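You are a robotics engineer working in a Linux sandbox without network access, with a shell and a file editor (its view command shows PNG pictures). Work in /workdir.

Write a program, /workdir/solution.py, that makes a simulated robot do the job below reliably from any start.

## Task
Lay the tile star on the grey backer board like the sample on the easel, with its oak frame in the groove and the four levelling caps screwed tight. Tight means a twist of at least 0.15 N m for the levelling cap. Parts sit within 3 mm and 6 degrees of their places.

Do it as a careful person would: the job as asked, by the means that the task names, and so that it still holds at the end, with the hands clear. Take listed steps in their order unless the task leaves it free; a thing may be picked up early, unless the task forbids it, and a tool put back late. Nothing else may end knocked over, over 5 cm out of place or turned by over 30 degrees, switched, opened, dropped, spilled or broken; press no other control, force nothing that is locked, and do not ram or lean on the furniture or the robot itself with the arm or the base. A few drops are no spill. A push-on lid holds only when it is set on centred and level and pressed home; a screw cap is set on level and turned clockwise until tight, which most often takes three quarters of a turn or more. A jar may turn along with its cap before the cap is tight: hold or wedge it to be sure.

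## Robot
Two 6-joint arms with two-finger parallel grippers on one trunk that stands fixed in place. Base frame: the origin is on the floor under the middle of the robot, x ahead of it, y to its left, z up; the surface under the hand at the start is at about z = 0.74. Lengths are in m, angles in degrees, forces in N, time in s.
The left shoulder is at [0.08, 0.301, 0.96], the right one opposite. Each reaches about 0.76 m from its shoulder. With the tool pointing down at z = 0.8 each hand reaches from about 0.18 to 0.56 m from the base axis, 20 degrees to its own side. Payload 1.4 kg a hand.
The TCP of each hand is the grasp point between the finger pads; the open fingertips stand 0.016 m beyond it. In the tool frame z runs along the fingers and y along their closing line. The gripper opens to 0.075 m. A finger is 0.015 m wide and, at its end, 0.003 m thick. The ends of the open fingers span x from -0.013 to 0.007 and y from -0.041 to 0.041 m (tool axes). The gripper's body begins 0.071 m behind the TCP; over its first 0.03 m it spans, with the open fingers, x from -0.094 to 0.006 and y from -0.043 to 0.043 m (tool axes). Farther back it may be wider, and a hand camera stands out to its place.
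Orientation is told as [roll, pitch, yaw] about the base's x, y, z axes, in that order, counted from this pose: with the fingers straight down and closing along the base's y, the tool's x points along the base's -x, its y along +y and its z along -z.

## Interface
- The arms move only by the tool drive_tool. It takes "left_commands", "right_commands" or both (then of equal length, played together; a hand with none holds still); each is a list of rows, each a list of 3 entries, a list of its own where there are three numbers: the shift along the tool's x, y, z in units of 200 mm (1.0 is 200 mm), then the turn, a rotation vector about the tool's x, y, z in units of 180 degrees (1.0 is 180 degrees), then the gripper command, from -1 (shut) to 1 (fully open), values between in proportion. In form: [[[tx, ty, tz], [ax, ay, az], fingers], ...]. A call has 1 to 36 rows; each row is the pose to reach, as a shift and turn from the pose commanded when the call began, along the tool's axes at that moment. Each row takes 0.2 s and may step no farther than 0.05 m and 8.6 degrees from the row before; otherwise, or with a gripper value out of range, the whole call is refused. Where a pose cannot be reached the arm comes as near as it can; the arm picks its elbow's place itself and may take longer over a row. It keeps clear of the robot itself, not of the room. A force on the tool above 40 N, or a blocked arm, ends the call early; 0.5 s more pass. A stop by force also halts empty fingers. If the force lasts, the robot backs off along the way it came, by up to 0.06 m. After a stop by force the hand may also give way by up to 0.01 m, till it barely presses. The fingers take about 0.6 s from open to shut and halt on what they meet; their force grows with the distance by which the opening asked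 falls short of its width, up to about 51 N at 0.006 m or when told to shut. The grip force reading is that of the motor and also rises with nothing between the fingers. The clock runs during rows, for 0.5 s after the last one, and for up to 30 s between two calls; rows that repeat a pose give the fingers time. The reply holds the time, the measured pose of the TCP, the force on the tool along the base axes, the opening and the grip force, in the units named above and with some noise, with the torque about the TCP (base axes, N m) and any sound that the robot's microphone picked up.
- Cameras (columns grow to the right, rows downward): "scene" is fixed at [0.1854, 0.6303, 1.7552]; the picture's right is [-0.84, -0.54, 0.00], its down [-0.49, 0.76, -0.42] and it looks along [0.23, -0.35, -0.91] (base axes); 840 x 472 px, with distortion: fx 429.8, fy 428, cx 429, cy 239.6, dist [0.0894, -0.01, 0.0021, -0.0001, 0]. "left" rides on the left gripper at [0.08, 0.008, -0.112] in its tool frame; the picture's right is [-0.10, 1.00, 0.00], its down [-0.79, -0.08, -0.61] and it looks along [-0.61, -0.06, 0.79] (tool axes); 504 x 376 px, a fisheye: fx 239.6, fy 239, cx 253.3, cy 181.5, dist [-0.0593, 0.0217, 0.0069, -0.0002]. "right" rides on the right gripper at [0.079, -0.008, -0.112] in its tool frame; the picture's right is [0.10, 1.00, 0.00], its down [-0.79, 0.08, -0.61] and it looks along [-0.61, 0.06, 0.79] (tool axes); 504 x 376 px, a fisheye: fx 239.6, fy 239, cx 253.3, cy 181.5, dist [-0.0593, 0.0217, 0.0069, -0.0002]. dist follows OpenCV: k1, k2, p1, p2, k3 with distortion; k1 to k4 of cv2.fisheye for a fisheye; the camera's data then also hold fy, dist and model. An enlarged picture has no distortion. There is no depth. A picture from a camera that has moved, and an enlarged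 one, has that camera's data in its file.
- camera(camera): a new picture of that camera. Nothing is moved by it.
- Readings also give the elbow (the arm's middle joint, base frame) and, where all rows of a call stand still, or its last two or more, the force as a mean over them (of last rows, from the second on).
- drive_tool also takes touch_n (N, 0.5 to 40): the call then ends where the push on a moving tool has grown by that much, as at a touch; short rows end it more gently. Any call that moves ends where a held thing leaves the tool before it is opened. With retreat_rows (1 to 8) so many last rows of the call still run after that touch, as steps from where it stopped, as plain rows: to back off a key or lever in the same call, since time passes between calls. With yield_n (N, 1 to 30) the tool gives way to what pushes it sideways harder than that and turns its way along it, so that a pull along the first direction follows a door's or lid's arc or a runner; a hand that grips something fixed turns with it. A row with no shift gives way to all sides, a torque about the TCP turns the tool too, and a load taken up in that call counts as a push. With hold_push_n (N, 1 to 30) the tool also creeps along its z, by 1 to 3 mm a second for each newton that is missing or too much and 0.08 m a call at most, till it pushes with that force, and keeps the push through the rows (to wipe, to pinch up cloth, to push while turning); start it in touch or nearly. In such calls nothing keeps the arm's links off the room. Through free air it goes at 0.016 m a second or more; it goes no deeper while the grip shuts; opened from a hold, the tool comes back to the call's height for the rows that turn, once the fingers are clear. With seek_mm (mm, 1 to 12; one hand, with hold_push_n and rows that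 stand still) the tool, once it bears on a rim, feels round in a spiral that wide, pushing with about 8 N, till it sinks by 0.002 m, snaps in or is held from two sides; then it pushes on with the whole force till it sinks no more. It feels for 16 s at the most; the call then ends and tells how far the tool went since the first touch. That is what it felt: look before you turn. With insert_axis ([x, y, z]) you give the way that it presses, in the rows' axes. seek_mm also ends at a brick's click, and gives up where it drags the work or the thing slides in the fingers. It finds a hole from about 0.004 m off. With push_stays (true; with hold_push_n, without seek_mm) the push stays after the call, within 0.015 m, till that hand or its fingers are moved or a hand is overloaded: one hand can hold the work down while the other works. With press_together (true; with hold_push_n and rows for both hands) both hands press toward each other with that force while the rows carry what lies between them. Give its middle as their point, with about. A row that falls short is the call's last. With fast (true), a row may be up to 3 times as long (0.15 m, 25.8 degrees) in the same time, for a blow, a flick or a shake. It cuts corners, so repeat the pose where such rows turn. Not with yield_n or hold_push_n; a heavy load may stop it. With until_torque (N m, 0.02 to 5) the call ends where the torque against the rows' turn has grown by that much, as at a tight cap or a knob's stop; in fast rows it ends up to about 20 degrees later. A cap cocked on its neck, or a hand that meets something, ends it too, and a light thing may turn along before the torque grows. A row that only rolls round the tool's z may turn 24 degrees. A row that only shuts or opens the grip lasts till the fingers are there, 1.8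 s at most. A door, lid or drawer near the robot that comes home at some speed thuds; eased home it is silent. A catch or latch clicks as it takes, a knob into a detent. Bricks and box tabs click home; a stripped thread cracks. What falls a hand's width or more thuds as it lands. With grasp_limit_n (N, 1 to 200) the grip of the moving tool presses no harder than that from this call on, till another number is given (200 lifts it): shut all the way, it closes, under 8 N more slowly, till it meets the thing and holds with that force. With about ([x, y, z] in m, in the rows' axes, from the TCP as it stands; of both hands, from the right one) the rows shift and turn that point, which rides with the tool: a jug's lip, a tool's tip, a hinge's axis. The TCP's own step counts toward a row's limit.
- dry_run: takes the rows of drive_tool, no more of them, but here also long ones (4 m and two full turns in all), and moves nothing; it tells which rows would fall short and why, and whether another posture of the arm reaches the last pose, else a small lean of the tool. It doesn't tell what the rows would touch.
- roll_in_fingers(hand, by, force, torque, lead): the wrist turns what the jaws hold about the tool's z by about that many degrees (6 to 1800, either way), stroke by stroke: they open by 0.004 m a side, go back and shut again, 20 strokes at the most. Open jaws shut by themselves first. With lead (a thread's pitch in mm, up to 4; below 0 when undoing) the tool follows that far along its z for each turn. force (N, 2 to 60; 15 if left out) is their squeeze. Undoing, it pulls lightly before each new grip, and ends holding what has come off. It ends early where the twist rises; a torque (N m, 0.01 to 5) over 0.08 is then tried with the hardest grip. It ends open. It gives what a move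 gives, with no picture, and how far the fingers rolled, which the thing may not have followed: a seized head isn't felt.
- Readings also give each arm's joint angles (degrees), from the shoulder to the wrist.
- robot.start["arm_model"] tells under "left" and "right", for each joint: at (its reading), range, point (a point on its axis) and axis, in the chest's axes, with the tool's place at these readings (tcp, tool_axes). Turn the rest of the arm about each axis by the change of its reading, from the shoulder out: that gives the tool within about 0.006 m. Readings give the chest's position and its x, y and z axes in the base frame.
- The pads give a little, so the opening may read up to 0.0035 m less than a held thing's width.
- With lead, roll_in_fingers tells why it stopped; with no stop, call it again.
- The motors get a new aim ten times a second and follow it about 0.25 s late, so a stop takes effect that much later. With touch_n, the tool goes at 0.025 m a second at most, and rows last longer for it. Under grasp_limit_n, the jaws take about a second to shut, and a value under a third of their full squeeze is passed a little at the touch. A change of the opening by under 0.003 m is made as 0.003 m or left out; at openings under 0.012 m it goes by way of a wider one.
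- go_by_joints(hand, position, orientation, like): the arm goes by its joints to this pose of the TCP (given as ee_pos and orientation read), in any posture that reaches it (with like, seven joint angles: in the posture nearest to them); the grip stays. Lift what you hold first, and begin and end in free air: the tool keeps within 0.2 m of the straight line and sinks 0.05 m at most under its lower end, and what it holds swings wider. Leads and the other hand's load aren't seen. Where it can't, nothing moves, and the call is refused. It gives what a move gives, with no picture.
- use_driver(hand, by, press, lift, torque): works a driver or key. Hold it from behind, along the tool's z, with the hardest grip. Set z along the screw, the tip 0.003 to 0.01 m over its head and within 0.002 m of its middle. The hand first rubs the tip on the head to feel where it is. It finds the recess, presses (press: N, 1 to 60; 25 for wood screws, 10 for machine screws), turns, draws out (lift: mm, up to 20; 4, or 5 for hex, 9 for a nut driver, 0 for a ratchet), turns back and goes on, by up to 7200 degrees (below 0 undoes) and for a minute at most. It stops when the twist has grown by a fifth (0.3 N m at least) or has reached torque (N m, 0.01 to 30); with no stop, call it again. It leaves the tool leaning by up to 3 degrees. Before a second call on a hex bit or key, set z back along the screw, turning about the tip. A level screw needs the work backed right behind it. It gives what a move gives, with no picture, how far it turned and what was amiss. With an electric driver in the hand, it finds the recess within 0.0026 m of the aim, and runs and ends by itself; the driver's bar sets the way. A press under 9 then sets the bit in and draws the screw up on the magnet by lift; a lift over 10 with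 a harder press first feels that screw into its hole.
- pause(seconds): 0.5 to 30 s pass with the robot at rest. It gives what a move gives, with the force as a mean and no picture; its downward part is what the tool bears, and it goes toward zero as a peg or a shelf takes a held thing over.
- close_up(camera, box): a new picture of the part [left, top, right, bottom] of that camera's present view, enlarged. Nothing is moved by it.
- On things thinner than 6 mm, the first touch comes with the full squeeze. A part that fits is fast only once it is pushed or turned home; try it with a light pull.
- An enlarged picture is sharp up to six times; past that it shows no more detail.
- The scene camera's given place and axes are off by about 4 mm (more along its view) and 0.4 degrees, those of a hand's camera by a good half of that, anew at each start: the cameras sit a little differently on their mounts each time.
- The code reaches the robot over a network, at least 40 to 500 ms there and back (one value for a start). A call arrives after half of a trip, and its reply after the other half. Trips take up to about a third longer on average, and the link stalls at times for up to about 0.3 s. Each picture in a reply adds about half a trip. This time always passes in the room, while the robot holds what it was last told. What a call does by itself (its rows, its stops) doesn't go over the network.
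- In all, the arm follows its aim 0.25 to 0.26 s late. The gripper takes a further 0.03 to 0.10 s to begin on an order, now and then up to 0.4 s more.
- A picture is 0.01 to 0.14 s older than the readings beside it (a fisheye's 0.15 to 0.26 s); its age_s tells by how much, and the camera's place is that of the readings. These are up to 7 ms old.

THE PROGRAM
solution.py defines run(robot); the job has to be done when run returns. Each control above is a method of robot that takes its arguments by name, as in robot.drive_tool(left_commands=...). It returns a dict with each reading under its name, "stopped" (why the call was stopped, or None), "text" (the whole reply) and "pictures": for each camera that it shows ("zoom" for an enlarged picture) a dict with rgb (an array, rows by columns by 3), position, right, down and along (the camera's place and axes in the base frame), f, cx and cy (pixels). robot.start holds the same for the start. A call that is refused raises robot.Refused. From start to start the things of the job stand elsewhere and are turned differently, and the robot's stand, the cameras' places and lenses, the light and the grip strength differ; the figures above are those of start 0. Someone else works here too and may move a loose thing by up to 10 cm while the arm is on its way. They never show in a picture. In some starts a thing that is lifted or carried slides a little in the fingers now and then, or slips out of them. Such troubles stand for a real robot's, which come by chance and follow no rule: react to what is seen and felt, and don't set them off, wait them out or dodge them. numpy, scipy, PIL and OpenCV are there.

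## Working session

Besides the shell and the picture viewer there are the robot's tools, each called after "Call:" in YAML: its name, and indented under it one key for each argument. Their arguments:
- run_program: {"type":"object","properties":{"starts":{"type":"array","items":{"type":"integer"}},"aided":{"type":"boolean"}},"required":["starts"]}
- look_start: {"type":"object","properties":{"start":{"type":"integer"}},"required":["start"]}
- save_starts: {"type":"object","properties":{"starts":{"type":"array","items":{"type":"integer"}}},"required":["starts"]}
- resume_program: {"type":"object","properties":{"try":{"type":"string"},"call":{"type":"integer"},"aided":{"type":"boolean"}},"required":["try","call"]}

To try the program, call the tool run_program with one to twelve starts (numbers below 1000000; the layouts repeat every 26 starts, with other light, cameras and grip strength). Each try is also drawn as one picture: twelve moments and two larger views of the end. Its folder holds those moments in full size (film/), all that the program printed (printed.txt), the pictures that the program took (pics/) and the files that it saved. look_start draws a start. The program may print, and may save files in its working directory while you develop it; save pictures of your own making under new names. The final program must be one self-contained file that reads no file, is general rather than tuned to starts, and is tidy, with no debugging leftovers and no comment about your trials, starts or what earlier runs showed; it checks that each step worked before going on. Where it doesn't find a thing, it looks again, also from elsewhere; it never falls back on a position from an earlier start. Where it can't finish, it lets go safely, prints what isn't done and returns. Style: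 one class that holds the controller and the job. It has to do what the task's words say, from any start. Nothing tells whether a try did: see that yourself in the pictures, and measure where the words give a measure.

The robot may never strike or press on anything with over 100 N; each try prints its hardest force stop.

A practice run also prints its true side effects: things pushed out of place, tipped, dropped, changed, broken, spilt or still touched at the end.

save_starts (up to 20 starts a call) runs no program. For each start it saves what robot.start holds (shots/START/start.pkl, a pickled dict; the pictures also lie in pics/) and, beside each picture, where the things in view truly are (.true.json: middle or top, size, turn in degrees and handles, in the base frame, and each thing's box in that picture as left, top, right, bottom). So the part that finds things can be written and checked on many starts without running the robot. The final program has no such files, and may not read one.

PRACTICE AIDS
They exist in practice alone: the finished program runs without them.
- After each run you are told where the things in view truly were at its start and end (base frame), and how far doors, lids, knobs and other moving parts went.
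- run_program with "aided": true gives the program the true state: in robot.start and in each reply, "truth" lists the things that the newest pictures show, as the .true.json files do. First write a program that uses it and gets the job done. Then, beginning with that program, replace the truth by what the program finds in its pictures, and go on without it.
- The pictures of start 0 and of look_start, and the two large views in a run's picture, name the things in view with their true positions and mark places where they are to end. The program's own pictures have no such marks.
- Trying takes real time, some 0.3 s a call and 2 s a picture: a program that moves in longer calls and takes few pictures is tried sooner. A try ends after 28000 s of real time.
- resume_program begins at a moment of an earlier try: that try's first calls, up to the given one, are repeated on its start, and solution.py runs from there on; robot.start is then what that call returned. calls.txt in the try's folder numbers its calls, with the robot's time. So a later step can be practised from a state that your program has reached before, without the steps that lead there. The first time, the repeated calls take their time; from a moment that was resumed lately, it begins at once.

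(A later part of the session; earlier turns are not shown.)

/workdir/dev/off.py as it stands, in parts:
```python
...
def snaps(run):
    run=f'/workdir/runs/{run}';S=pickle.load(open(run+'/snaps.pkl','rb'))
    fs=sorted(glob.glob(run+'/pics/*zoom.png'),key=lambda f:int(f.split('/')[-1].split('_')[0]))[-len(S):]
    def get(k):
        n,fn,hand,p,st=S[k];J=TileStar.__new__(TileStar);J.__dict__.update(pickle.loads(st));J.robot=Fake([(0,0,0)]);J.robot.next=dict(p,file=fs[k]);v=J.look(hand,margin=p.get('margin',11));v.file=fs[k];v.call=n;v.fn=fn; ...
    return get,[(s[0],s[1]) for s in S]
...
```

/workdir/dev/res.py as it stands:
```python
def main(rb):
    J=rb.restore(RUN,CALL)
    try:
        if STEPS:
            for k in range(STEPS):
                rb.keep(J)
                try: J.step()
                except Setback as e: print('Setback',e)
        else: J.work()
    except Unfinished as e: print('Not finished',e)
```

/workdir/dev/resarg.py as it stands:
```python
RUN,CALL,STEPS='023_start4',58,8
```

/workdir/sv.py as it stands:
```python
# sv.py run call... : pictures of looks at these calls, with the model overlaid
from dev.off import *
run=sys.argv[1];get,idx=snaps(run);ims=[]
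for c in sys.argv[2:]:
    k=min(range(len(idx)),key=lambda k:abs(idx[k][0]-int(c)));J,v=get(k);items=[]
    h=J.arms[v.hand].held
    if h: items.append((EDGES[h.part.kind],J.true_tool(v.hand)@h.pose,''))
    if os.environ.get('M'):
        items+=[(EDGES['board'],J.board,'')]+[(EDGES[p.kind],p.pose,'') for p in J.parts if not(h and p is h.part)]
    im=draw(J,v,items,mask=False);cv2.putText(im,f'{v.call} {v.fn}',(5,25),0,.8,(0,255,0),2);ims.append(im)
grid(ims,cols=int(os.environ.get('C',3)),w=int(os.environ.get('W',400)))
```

```bash
cd /workdir && cat src/g_hold.py
```

```text
    # ---- Handling parts ----

    def go(self, hand, goal, opening=None):
        """Bring a hand to a pose on a clear way, with its fingers at an opening unless they hold something."""
        for other, arm in self.arms.items():
            if other != hand and not arm.parked:
                self.park(other)
        arm = self.arms[hand]
        held = arm.held
        load = apply(held.pose, PART_POINTS[held.part.kind]) if held else ()
        way = self.route(hand, goal, arm.opening if held else opening, load, [held and held.part])
        if way is None:
            raise self.failure(hand, goal, "there is no clear way")
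        arm.parked = False
        for stops in (way, [goal]):
            self.swing(hand, stops, None if held else 2 * opening / OPEN - 1)
            off = np.linalg.norm((self.true_tool(hand) - goal)[:3, 3])
            if not 0.008 < off < 0.025:
                break
        if off > 0.012:
            raise self.failure(hand, goal, "the hand did not get there")

    def lift(self, hand, height=HOVER):
        tool = self.true_tool(hand)
        self.slide(hand, [shift(z=rise) @ tool for rise in (0.012, height)], pace=5 * MM)

    def look_at(self, hand, kind):
        return self.look(hand, WIDE_VIEW if kind == "strip" else NEAR_VIEW, margin=7)

    def find_again(self, hand, part):
        """The pose of a part just below the hand. Where it is not there, its surroundings are put in doubt."""
        view = self.look_at(hand, part.kind)
        found = self.refit(view, part)
        self.robot.say('seen', round(found.score, 2), round(found.share, 2), tw(inverse(part.pose) @ found.pose))
        if not found.good or self.pattern_differs(view, part.kind, found.pose):
            self.forget(part)
            self.doubts.append(part.pose[:3, 3])
            self.lift(hand, 0.025)
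            raise Setback("a part is not where it was")
        part.kind, part.pose = settled(part.kind, found.pose)
        return found.pose

    def pick(self, start):
        """Take a part and lift it."""
        hand, part = start.hand, start.part
        arm = self.arms[hand]
        self.go(hand, shift(z=HOVER) @ part.pose @ start.tool, start.opening)
        seen = self.find_again(hand, part)
        self.slide(hand, [shift(z=SIZE[part.kind][2] - GRIP_HEIGHT[part.kind] + 5 * MM) @ seen @ start.tool], pace=6 * MM)
        for _ in range(3):
            self.slide(hand, [seen @ start.tool], pace=3 * MM)
            high = (self.true_tool(hand) - seen @ start.tool)[2, 3]
            self.robot.say('down', ((self.true_tool(hand) - seen @ start.tool)[:3, 3] / MM).round(1))
            if -2.5 * MM < high < 2 * MM:
                break
        if high < 3.5 * MM:
            self.set_fingers(hand, 0.0)
        if abs(arm.opening - HELD_OPENING[part.kind]) > 2.5 * MM:
            self.set_fingers(hand, start.opening)
            self.lift(hand)
            self.doubts.append(part.pose[:3, 3])
            raise self.failure(hand, part.pose @ start.tool, "the fingers did not get hold")
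        off = to_twist(inverse(self.true_tool(hand)) @ seen @ start.tool) * [0, 1, 0, 1, 0, 1]
        taken = from_twist(off) @ inverse(start.grip)
        arm.held = SimpleNamespace(part=part, pose=taken, taken=taken, plain=inverse(start.grip))
        self.slide(hand, [shift(z=0.012) @ seen @ start.tool, shift(z=HOVER) @ seen @ start.tool], pace=6 * MM)

    def rename_grip(self, hand, grip):
        """Count the held part's frame so that the tool has about this pose in it, as far as its symmetry allows."""
        held = self.arms[hand].held
        step = 2 * np.pi / SYMMETRY[held.part.kind]
        turn = pose(rz(-step * round(yaw_of(grip @ held.pose) / step)))
        held.pose, held.taken, held.plain = held.pose @ turn, held.taken @ turn, held.plain @ turn

    def let_go(self, hand, opening):
        arm = self.arms[hand]
        frame, part = self.true_tool(hand) @ arm.held.pose, arm.held.part
        arm.held = None
        self.set_fingers(hand, opening)
        self.lift(hand)
        return part, frame

    def put_down(self, hand, spot):
        """Set the held part on a free spot of the table."""
        held = self.arms[hand].held
        self.rename_grip(hand, spot.grip)
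        grip = inverse(held.pose)
        if self.table_strain(hand, held.part.kind, spot.frame @ grip, self.obstacles(held.part))[0] == np.inf:
            lowest = apply(spot.grip @ held.pose, PART_POINTS[held.part.kind])[:, 2].min()
            grip = shift(z=-lowest) @ spot.grip
        self.go(hand, shift(z=HOVER) @ spot.frame @ grip)
        self.bear(hand, grip, [(shift(z=0.008) @ spot.frame, 0 * UP, 5), (spot.frame, -1.5 * UP, 4),
                               (spot.frame, -1.0 * UP, 1)])
        part, frame = self.let_go(hand, OPENING[held.part.kind] - 9 * MM)
        part.pose = flat(frame[:2, 3], TABLE, yaw_of(frame))
        self.find_again(hand, part)

    def tip_up(self, hand, spot):
        """Set a fallen cap on its rim, so far upright that it tips onto its foot when the fingers open."""
        self.go(hand, shift(z=HOVER) @ spot.frame @ spot.grip)
        self.bear(hand, spot.grip, [(shift(z=6 * MM) @ spot.frame, 0 * UP, 6), (spot.frame, -1.0 * UP, 5)])
        part, _ = self.let_go(hand, RELEASE["fallen cap"])
        self.forget(part)
        self.doubts.append(spot.frame[:3, 3])

    def hand_over(self, hand):
        """Pass a fallen strip to the other hand, which takes it by its sides and so holds it upright."""
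        other = next(each for each in SIDE if each != hand)
        giver, taker = self.arms[hand], self.arms[other]
        part, meeting = giver.held.part, self.meeting(hand, other, inverse(giver.held.pose))
        if meeting is None:
            raise Setback("the hands cannot meet")
        giving, taking, grip = meeting
        self.go(hand, giving)
        taking = self.true_tool(hand) @ inverse(giving) @ taking
        giver.parked = True
        try:
            self.go(other, taking @ shift(z=-HOVER), OPENING["strip"])
            self.slide(other, [taking], pace=4 * MM)
            self.set_fingers(other, 0.0)
            self.robot.say('taken', taker.opening, giver.opening)
            if abs(taker.opening - HELD_OPENING["strip"]) > 2.5 * MM:
                self.draw_back(other)
                raise Setback("the other hand did not get hold")
            part.kind, giver.held = "strip", None
            taker.held = SimpleNamespace(part=part, pose=inverse(grip), taken=inverse(grip), plain=inverse(grip))
            self.draw_back(hand)
        finally:
            giver.parked = False

    def draw_back(self, hand):
        """Open the fingers and withdraw along them."""
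        self.set_fingers(hand, 0.045)
        self.slide(hand, [self.true_tool(hand) @ shift(z=-0.05)])

    def move(self, part, endings=(), shunned=None):
        """Carry a part to a free spot of the table. Tells whether there was a way to."""
        starts = self.beginnings(part, 6)
        spot = starts and self.staging(part, starts, endings, shunned)
        if spot:
            self.robot.say('MOVE', part.kind, spot.hold.hand, spot.hold.tips, part.pose[:2, 3], spot.frame[:2, 3], round(yaw_of(spot.frame) / DEG), round(spot.cost, 1))
            self.pick(spot.hold)
            (self.tip_up if spot.hold.tips else self.put_down)(spot.hold.hand, spot)
        return bool(spot)

    def put_aside(self, hand):
        held = self.arms[hand].held
        spot = self.staging(held.part, [SimpleNamespace(hand=hand, grip=inverse(held.plain), cost=0.0)])
        if spot is None:
            raise Unfinished("there is no room to set a part down")
        self.put_down(hand, spot)

    def push(self, way):
        """Push a part along with the shut fingers."""
        hand, part = way.hand, way.part
        self.go(hand, shift(z=0.025) @ way.tools[0], 0.0)
        found = self.refit(self.look_at(hand, part.kind), part)
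        self.robot.say('push', round(found.score, 2), round(found.share, 2), tw(inverse(part.pose) @ found.pose))
        if found.share > 0.4 and found.score < GOOD_FIT[part.kind] - 0.15:
            self.doubts.append(part.pose[:3, 3])
            raise self.failure(hand, way.tools[0], "a part is not where it was")
        off = shift(*(found.pose - part.pose)[:3, 3] * (found.share > 0.4))
        tips = [off @ tool @ shift(z=TIP) for tool in way.tools]
        down = -1.2 * UP
        steps = [(shift(z=0.008) @ tips[0], 0 * UP, 4), (tips[0], down, 5)]
        steps += [(second, 0.8 * unit((second - first)[:3, 3]) + down, 5) for first, second in zip(tips, tips[1:])]
        self.bear(hand, shift(z=-TIP), steps + [(tips[-1], down, 1), (0.7 * tips[-1] + 0.3 * tips[-2], 0 * UP, 3)])
        self.failures.append((hand, way.tools[0]))
        part.pose = way.move @ part.pose
        self.doubts.append(part.pose[:3, 3])
        self.lift(hand)

    def seat(self, hand, slots):
        """Bring the held part home in the easiest of the slots, and let go."""
        held = self.arms[hand].held
        part = held.part
        ending = self.ending(hand, inverse(held.plain), slots, self.obstacles(part))
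        if ending is None:
            raise Setback("the part cannot be seated as it is held")
        slot = ending.slot
        self.robot.say('SEAT', part.kind, slot.quarter, hand, round(np.arccos(-ending.grip[2, 2]) / DEG), round(ending.tilt / DEG), round(ending.cost, 1))
        self.rename_grip(hand, ending.grip)
        self.go(hand, self.board @ slot.frame @ self.seating(slot, ending.grip, ending.tilt)[0][0] @ inverse(held.pose))
        for attempt in range(10 if part.kind == "cap" else 3):
            view = self.look_at(hand, part.kind)
            if not self.fit_held(view):
                raise Setback("the part sits awry in the fingers")
            frame, grip = self.fit_board(view) @ slot.frame, inverse(held.pose)
            if not self.ending(hand, grip, [slot], self.obstacles(part), slack=4 * MM):
                raise Setback("the part has slid too far in the fingers")
            steps = [(frame @ step, frame[:3, :3] @ force, rows)
                     for step, force, rows in self.seating(slot, grip, ending.tilt, attempt)]
            self.slide(hand, [steps[0][0] @ grip], pace=4 * MM)
            self.bear(hand, grip, steps[1:])
            miss = inverse(steps[-1][0]) @ self.true_tool(hand) @ held.pose
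            self.robot.say('miss', tw(miss))
            if self.is_home(part.kind, miss):
                break
            self.slide(hand, [shift(z=0.012) @ self.true_tool(hand), steps[0][0] @ grip], pace=5 * MM)
        else:
            self.suspect = True
            raise self.failure(hand, steps[0][0] @ grip, "the part does not go home")
        if part.kind == "strip":
            self.relax(hand)
        if ending.tilt == STEEP:
            self.ease_in(hand, frame)
        else:
            self.let_go(hand, RELEASE[part.kind])
        self.lay(part, slot)
        view = self.look_at(hand, part.kind)
        view.correction = self.board @ inverse(self.fit_board(view))
        self.notes = []
        self.suspect = not all([self.is_laid([view], each) for each in self.slots if each.part and not each.tight])
        self.robot.say('END', *[n for n in self.notes if '!' in n or n[:2] == f"{slot.kind[0]}{slot.quarter}"])

    @staticmethod
    def is_home(kind, miss):
        """Whether a part that misses its last step by this much has gone home."""
        gone = apply(miss, FOOTPRINT[kind]) - FOOTPRINT[kind]
        if kind == "strip":
            return abs(gone[:, 1].mean()) < 5.5 * MM and np.all(np.abs(gone) < np.array([7, 8, 6]) * MM)
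        return gone[:, 2].max() < 2.8 * MM and np.abs(miss[:2, 3]).max() < 6 * MM

    def ease_in(self, hand, frame):
        """Let go of a strip that leans on the edge of the bed, and work it into the groove between the fingers.

        Fingers that stand wider than they are told would close on the strip as soon as both touch it.
        """
        arm = self.arms[hand]
        tool, way = self.caging(inverse(arm.held.pose))
        ready, pushed, back = (frame @ place for place in way)
        arm.held = None
        self.set_fingers(hand, CAGE)
        arm.grip = max(arm.grip, 2 * (arm.opening + 0.2 * MM) / OPEN - 1)
        outward = -frame[:3, 1]
        self.bear(hand, tool, [(ready, 0 * UP, 8), (ready, -1.6 * UP, 4), (ready, 0.7 * outward - 1.5 * UP, 3),
                               (pushed, outward - 1.5 * UP, 16), (pushed, 1.8 * outward - 1.7 * UP, 6)])
        self.bear(hand, tool, [(shift(z=2 * MM) @ back, 0 * UP, 8)])
        self.set_fingers(hand, 32 * MM)
        self.lift(hand)

    def tighten(self, slot):
        """Turn a cap clockwise, stroke by stroke, till two strokes in a row end on the twist asked for."""
        sweep = min(self.sweeps(slot), key=lambda option: option.cost, default=None)
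        if sweep is None:
            return self.clear_away((self.board @ slot.frame)[:3, 3])
        hand, grip, rows = sweep.hand, sweep.grip, int(sweep.span / (7 * DEG)) + 1
        self.go(hand, self.board @ slot.frame @ pose(rz(sweep.first), 0.022 * UP) @ grip, RELEASE["cap"])
        frame = self.fit_board(self.look_at(hand, "cap")) @ slot.frame
        stops, limit = 0, slot.turned + 1.5 * THREAD_TURN
        while stops < 2 and slot.turned < limit:
            rise = (1 * MM + THREAD * max(1 - slot.turned / THREAD_TURN, 0)) * UP
            first, last = (frame @ pose(rz(yaw), rise) for yaw in (sweep.first, sweep.first - sweep.span))
            self.slide(hand, [first @ grip], pace=13 * MM if slot.turned else 4 * MM)
            self.set_fingers(hand, 0.0)
            if abs(self.arms[hand].opening - HELD_OPENING["cap"]) > 2.5 * MM:
                break
            reply = self.bear(hand, grip, [(last, -1.0 * UP, rows)], until_torque=TIGHT)
            gone = sweep.span - to_twist(inverse(last @ grip) @ self.true_tool(hand))[:3] @ grip[2, :3]
            slot.turned += gone
            stops = stops * (gone < 25 * DEG) + 1 if reply["stopped"] else 0
            if stops: self.robot.say('stop', round(gone / DEG), round(slot.turned / DEG))
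            self.relax(hand)
            self.set_fingers(hand, RELEASE["cap"])
        if stops < 2:
            self.set_fingers(hand, RELEASE["cap"])
        self.lift(hand, 0.025)
        if stops < 2:
            self.suspect = True
            raise self.failure(hand, first @ grip, "a cap does not get tight")
        slot.tight, slot.part.pose = True, self.board @ slot.frame
```

```bash
cd /workdir && sed -n '/^6[0-9] /,/^8[0-9] /p' runs/046_start16/say.txt | cut -c1-200 | head -30; grep -E "^(7[0-9]) " runs/046_start16/say.txt | cut -c1-200; python3 - <<'P'
from dev.off import *
get,idx=snaps('046_start16');print([x for x in idx if 55<x[0]<90 or 135<x[0]<165])
get,idx=snaps('046_start11');print([x for x in idx if 240<x[0]<270 or 330<x[0]<355])
P
```

```text
60 seen 0.75 1.0 [-2.  -1.2 -2.2  0.   0.   0.1]
62 down [ 0.2 -0.1  1.5]
64 SEAT strip 0 left 28 19 3.9
66 held 0.62 0.73 [-2.8  0.4 -0.3 -1.5 -0.8  0.1]
66 board 0.91 0.52 [-1.6 -1.6 -0.8 -0.3  0.5 -0.1]
68 miss [-0.6 -1.2 -0.1 -0.1  0.2  0.2]
76 board 0.86 0.53 [-2.3 -2.2 -0.2 -0.4  0.6 -0.1]
76 END s0:0.45/0.7/1,2,0!
78 board 0.89 0.84 [ 1.9 -3.3  0.9  0.   0.4 -0.2]
80 board 0.94 0.81 [-1.4  0.1  0.6 -0.4  0.3  0.1]
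76 board 0.86 0.53 [-2.3 -2.2 -0.2 -0.4  0.6 -0.1]
76 END s0:0.45/0.7/1,2,0!
78 board 0.89 0.84 [ 1.9 -3.3  0.9  0.   0.4 -0.2]
[(57, 'get_ready'), (60, 'find_again'), (66, 'seat'), (76, 'seat'), (78, 'views_of'), (80, 'views_of'), (82, 'views_of'), (84, 'views_of'), (86, 'views_of'), (88, 'views_of'), (136, 'find_again'), (142, 'seat'), (151, 'seat'), (154, 'views_of'), (156, 'views_of'), (158, 'views_of'), (160, 'views_of'), (162, 'views_of'), (164, 'views_of')]
[(246, 'seat'), (253, 'seat'), (256, 'views_of'), (258, 'views_of'), (260, 'views_of'), (262, 'views_of'), (264, 'views_of'), (266, 'views_of'), (268, 'views_of'), (332, 'find_again'), (334, 'find_again'), (340, 'seat'), (347, 'seat'), (349, 'views_of'), (351, 'views_of'), (353, 'views_of')]
```

```bash
cd /workdir && C=4 W=380 python3 sv.py 046_start16 60 66 76 80 136 142 151 156 && cp v/a.png v/b.png && C=4 W=380 python3 sv.py 046_start11 246 253 256 258 340 347 349 353
```

```text
(no output)
```

View /workdir/v/b.png

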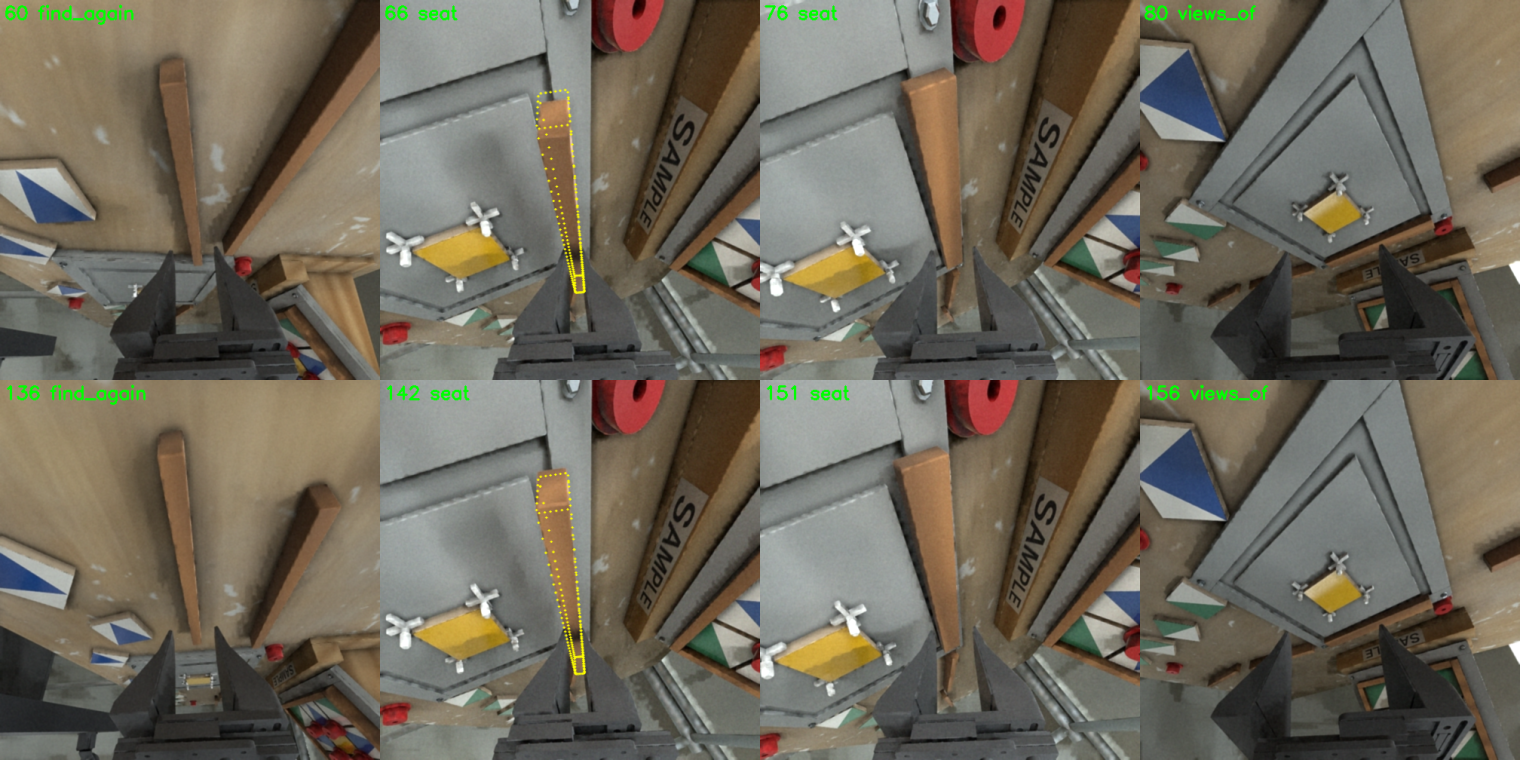

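View /workdir/v/a.png

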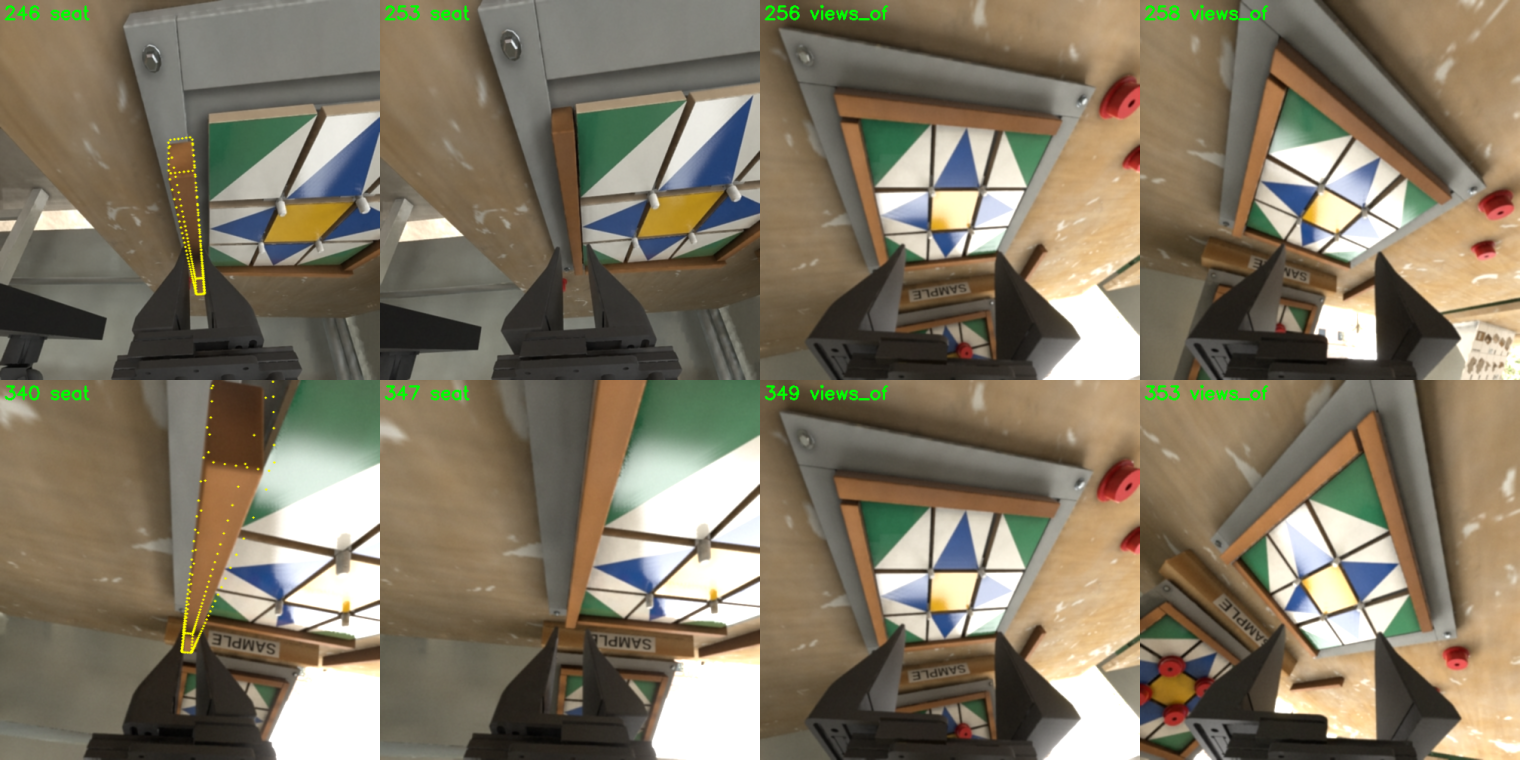

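```bash
cd /workdir && grep -E "^(2[0-4][0-9]|25[0-3]|33[0-9]|34[0-7]) " runs/046_start11/say.txt | grep -v INSPECT | cut -c1-160; cat rb.sh; cat build.sh; cat > solution.py <<'P'
def run(robot):
    pass
P
```

```text
204 seen 0.9 1.0 [-1.6 -1.1 -2.8  0.   0.   1. ]
206 seen 0.9 1.0 [-1.5 -0.5 -1.8  0.   0.   0.3]
208 down [ 0.3 -0.8  0.3]
210 SEAT green 1 right 28 0 1.3
212 held 0.88 0.88 [ 0.1  0.9  0.6  0.1 -0.5  0.6]
212 board 0.79 0.38 [ 0.1  0.9  0.8  0.3  0.3 -0.1]
214 miss [1.  0.7 0.2 0.3 0.  0.4]
217 board 0.72 0.49 [ 0.2  1.3  1.1  0.2  0.1 -0.1]
217 END g1:0.92/1.0/3,0,0
219 seen 0.76 1.0 [-1.4 -3.  -3.1  0.   0.  -0.4]
221 down [ 0.8 -0.5  1.2]
223 SEAT strip 3 right 28 5 2.0
225 held 0.77 0.77 [1.  0.6 0.1 0.4 0.3 0.7]
225 board 0.77 0.42 [-0.   0.6 -0.4  0.2 -0.2  0.1]
228 miss [-9.2 -1.  -3.6 -0.2  1.9  0.2]
230 held 0.8 0.8 [ 0.6  1.1  0.  -0.8 -0.   0.6]
230 board 0.72 0.41 [ 0.4  0.5 -0.4  0.1 -0.1  0.1]
233 miss [ 3.5 -1.1 -1.2  0.3 -0.6 -0.2]
237 board 0.78 0.35 [-0.3  0.8 -0.4  0.1  0.1 -0. ]
237 END s3:0.84/0.9/3,0,0
240 seen 0.75 1.0 [-1.1  0.2 -1.3  0.   0.   0. ]
242 down [ 0.9 -0.3  1.3]
244 SEAT strip 2 left 28 5 2.1
246 held 0.76 0.76 [ 1.9 -0.7  0.1 -0.2 -0.4 -0.5]
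246 board 0.79 0.35 [ 0.6  0.4  0.  -0.4  0.1  0.1]
249 miss [ 2.8 -4.2 -1.5 -0.1 -0.1 -0.3]
253 board 0.81 0.3 [-0.8 -1.4  0.8 -0.2  0.2 -0.3]
253 END s2:0.85/0.9/0,0,1 s3:0.45/0.6/3,7,0!
332 seen 0.72 0.74 [ 0.6 -0.4  1.7  0.   0.  -1.1]
334 seen 0.81 0.7 [-9.6  0.2  2.4  0.   0.   0.1]
336 down [0.  0.  0.1]
338 SEAT strip 3 right 42 5 2.7
340 held 0.66 0.66 [ 2.  -0.4 -0.2  0.3 -0.9  0.2]
340 board 0.89 0.13 [-1.1  2.8 -1.4  0.3  0.1  0.2]
343 miss [ 0.9 -1.9  2.9 -0.2 -0.4 -0. ]
347 board 0.84 0.21 [-0.2  1.  -0.9  0.3  0.2 -0.1]
347 END s3:0.81/0.9/10,0,2!
#!/bin/bash
# rb.sh run call [steps]: build a resume program
cd /workdir; echo "RUN,CALL,STEPS='$1',$2,${3:-0}" > dev/resarg.py; ./build.sh dev/resarg.py dev/res.py; python3 -c "
import pickle;print(sorted(pickle.load(open('runs/$1/keep.pkl','rb'))))"
#!/bin/bash
# build.sh [experiment]: final program, or program + dev wrapper + experiment
cd /workdir
if [ -z "$1" ]; then cat src/[a-z]_*.py > solution.py; else cat src/[a-y]_*.py dev/wrap.py "$@" > solution.py; fi
python3 -m py_compile solution.py
```

Call:
resume_program:
  try: "046_start11"
  call: 260

```text
start 11: the program ran to its end; ended at 638 s after 0 calls; force stops 0; side effects: none; picture: runs/047_start11/film.png
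truly, at the start (base frame, m): blue and white tile middle [0.396, 0.045, 0.745], turned 141.0 degrees; green and white tile middle [0.403, -0.113, 0.745], turned -86.0 degrees; oak frame strip middle [0.593, 0.279, 0.752], turned -80.0 degrees; blue and white tile middle [0.392, 0.278, 0.745], turned -107.0 degrees; green and white tile middle [0.424, -0.422, 0.745], turned 167.0 degrees; oak frame strip middle [0.529, -0.313, 0.752], turned -84.0 degrees; blue and white tile middle [0.637, 0.453, 0.745], turned -26.0 degrees; green and white tile middle [0.64, -0.202, 0.745], turned -107.0 degrees; oak frame strip middle [0.765, 0.184, 0.752], turned 6.0 degrees; blue and white tile middle [0.469, 0.364, 0.745], turned 94.0 degrees; green and white tile middle [0.727, -0.247, 0.745], turned 21.0 degrees; oak frame strip middle [0.636, -0.369, 0.752], turned 106.0 degrees; levelling cap middle [0.446, 0.132, 0.751], turned 97.0 degrees; levelling cap middle [0.425, -0.245, 0.751], turned 175.0 degrees; levelling cap middle [0.499, 0.233, 0.751], turned -127.0 degrees; levelling cap middle [0.38, -0.301, 0.751], turned -73.0 degrees
truly, at the end (base frame, m): blue and white tile middle [0.504, -0.041, 0.761], turned 90.0 degrees; green and white tile middle [0.626, -0.101, 0.761], turned -90.0 degrees; oak frame strip middle [0.469, -0.046, 0.763], turned -90.0 degrees; blue and white tile middle [0.566, -0.101, 0.761], turned -179.0 degrees; green and white tile middle [0.504, -0.101, 0.761], turned 180.0 degrees; oak frame strip middle [0.661, -0.033, 0.763], turned 90.0 degrees; blue and white tile middle [0.627, -0.041, 0.761], turned -90.0 degrees; green and white tile middle [0.504, 0.024, 0.761], turned 90.0 degrees; oak frame strip middle [0.765, 0.184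, 0.752], turned 6.0 degrees; blue and white tile middle [0.565, 0.023, 0.761], turned 0.0 degrees; green and white tile middle [0.626, 0.024, 0.761], turned 0.0 degrees; oak frame strip middle [0.574, -0.136, 0.766], turned 180.0 degrees; levelling cap middle [0.446, 0.132, 0.751], turned 97.0 degrees; levelling cap middle [0.425, -0.245, 0.751], turned 175.0 degrees; levelling cap middle [0.499, 0.233, 0.751], turned -127.0 degrees; levelling cap middle [0.38, -0.301, 0.751], turned -73.0 degrees
```

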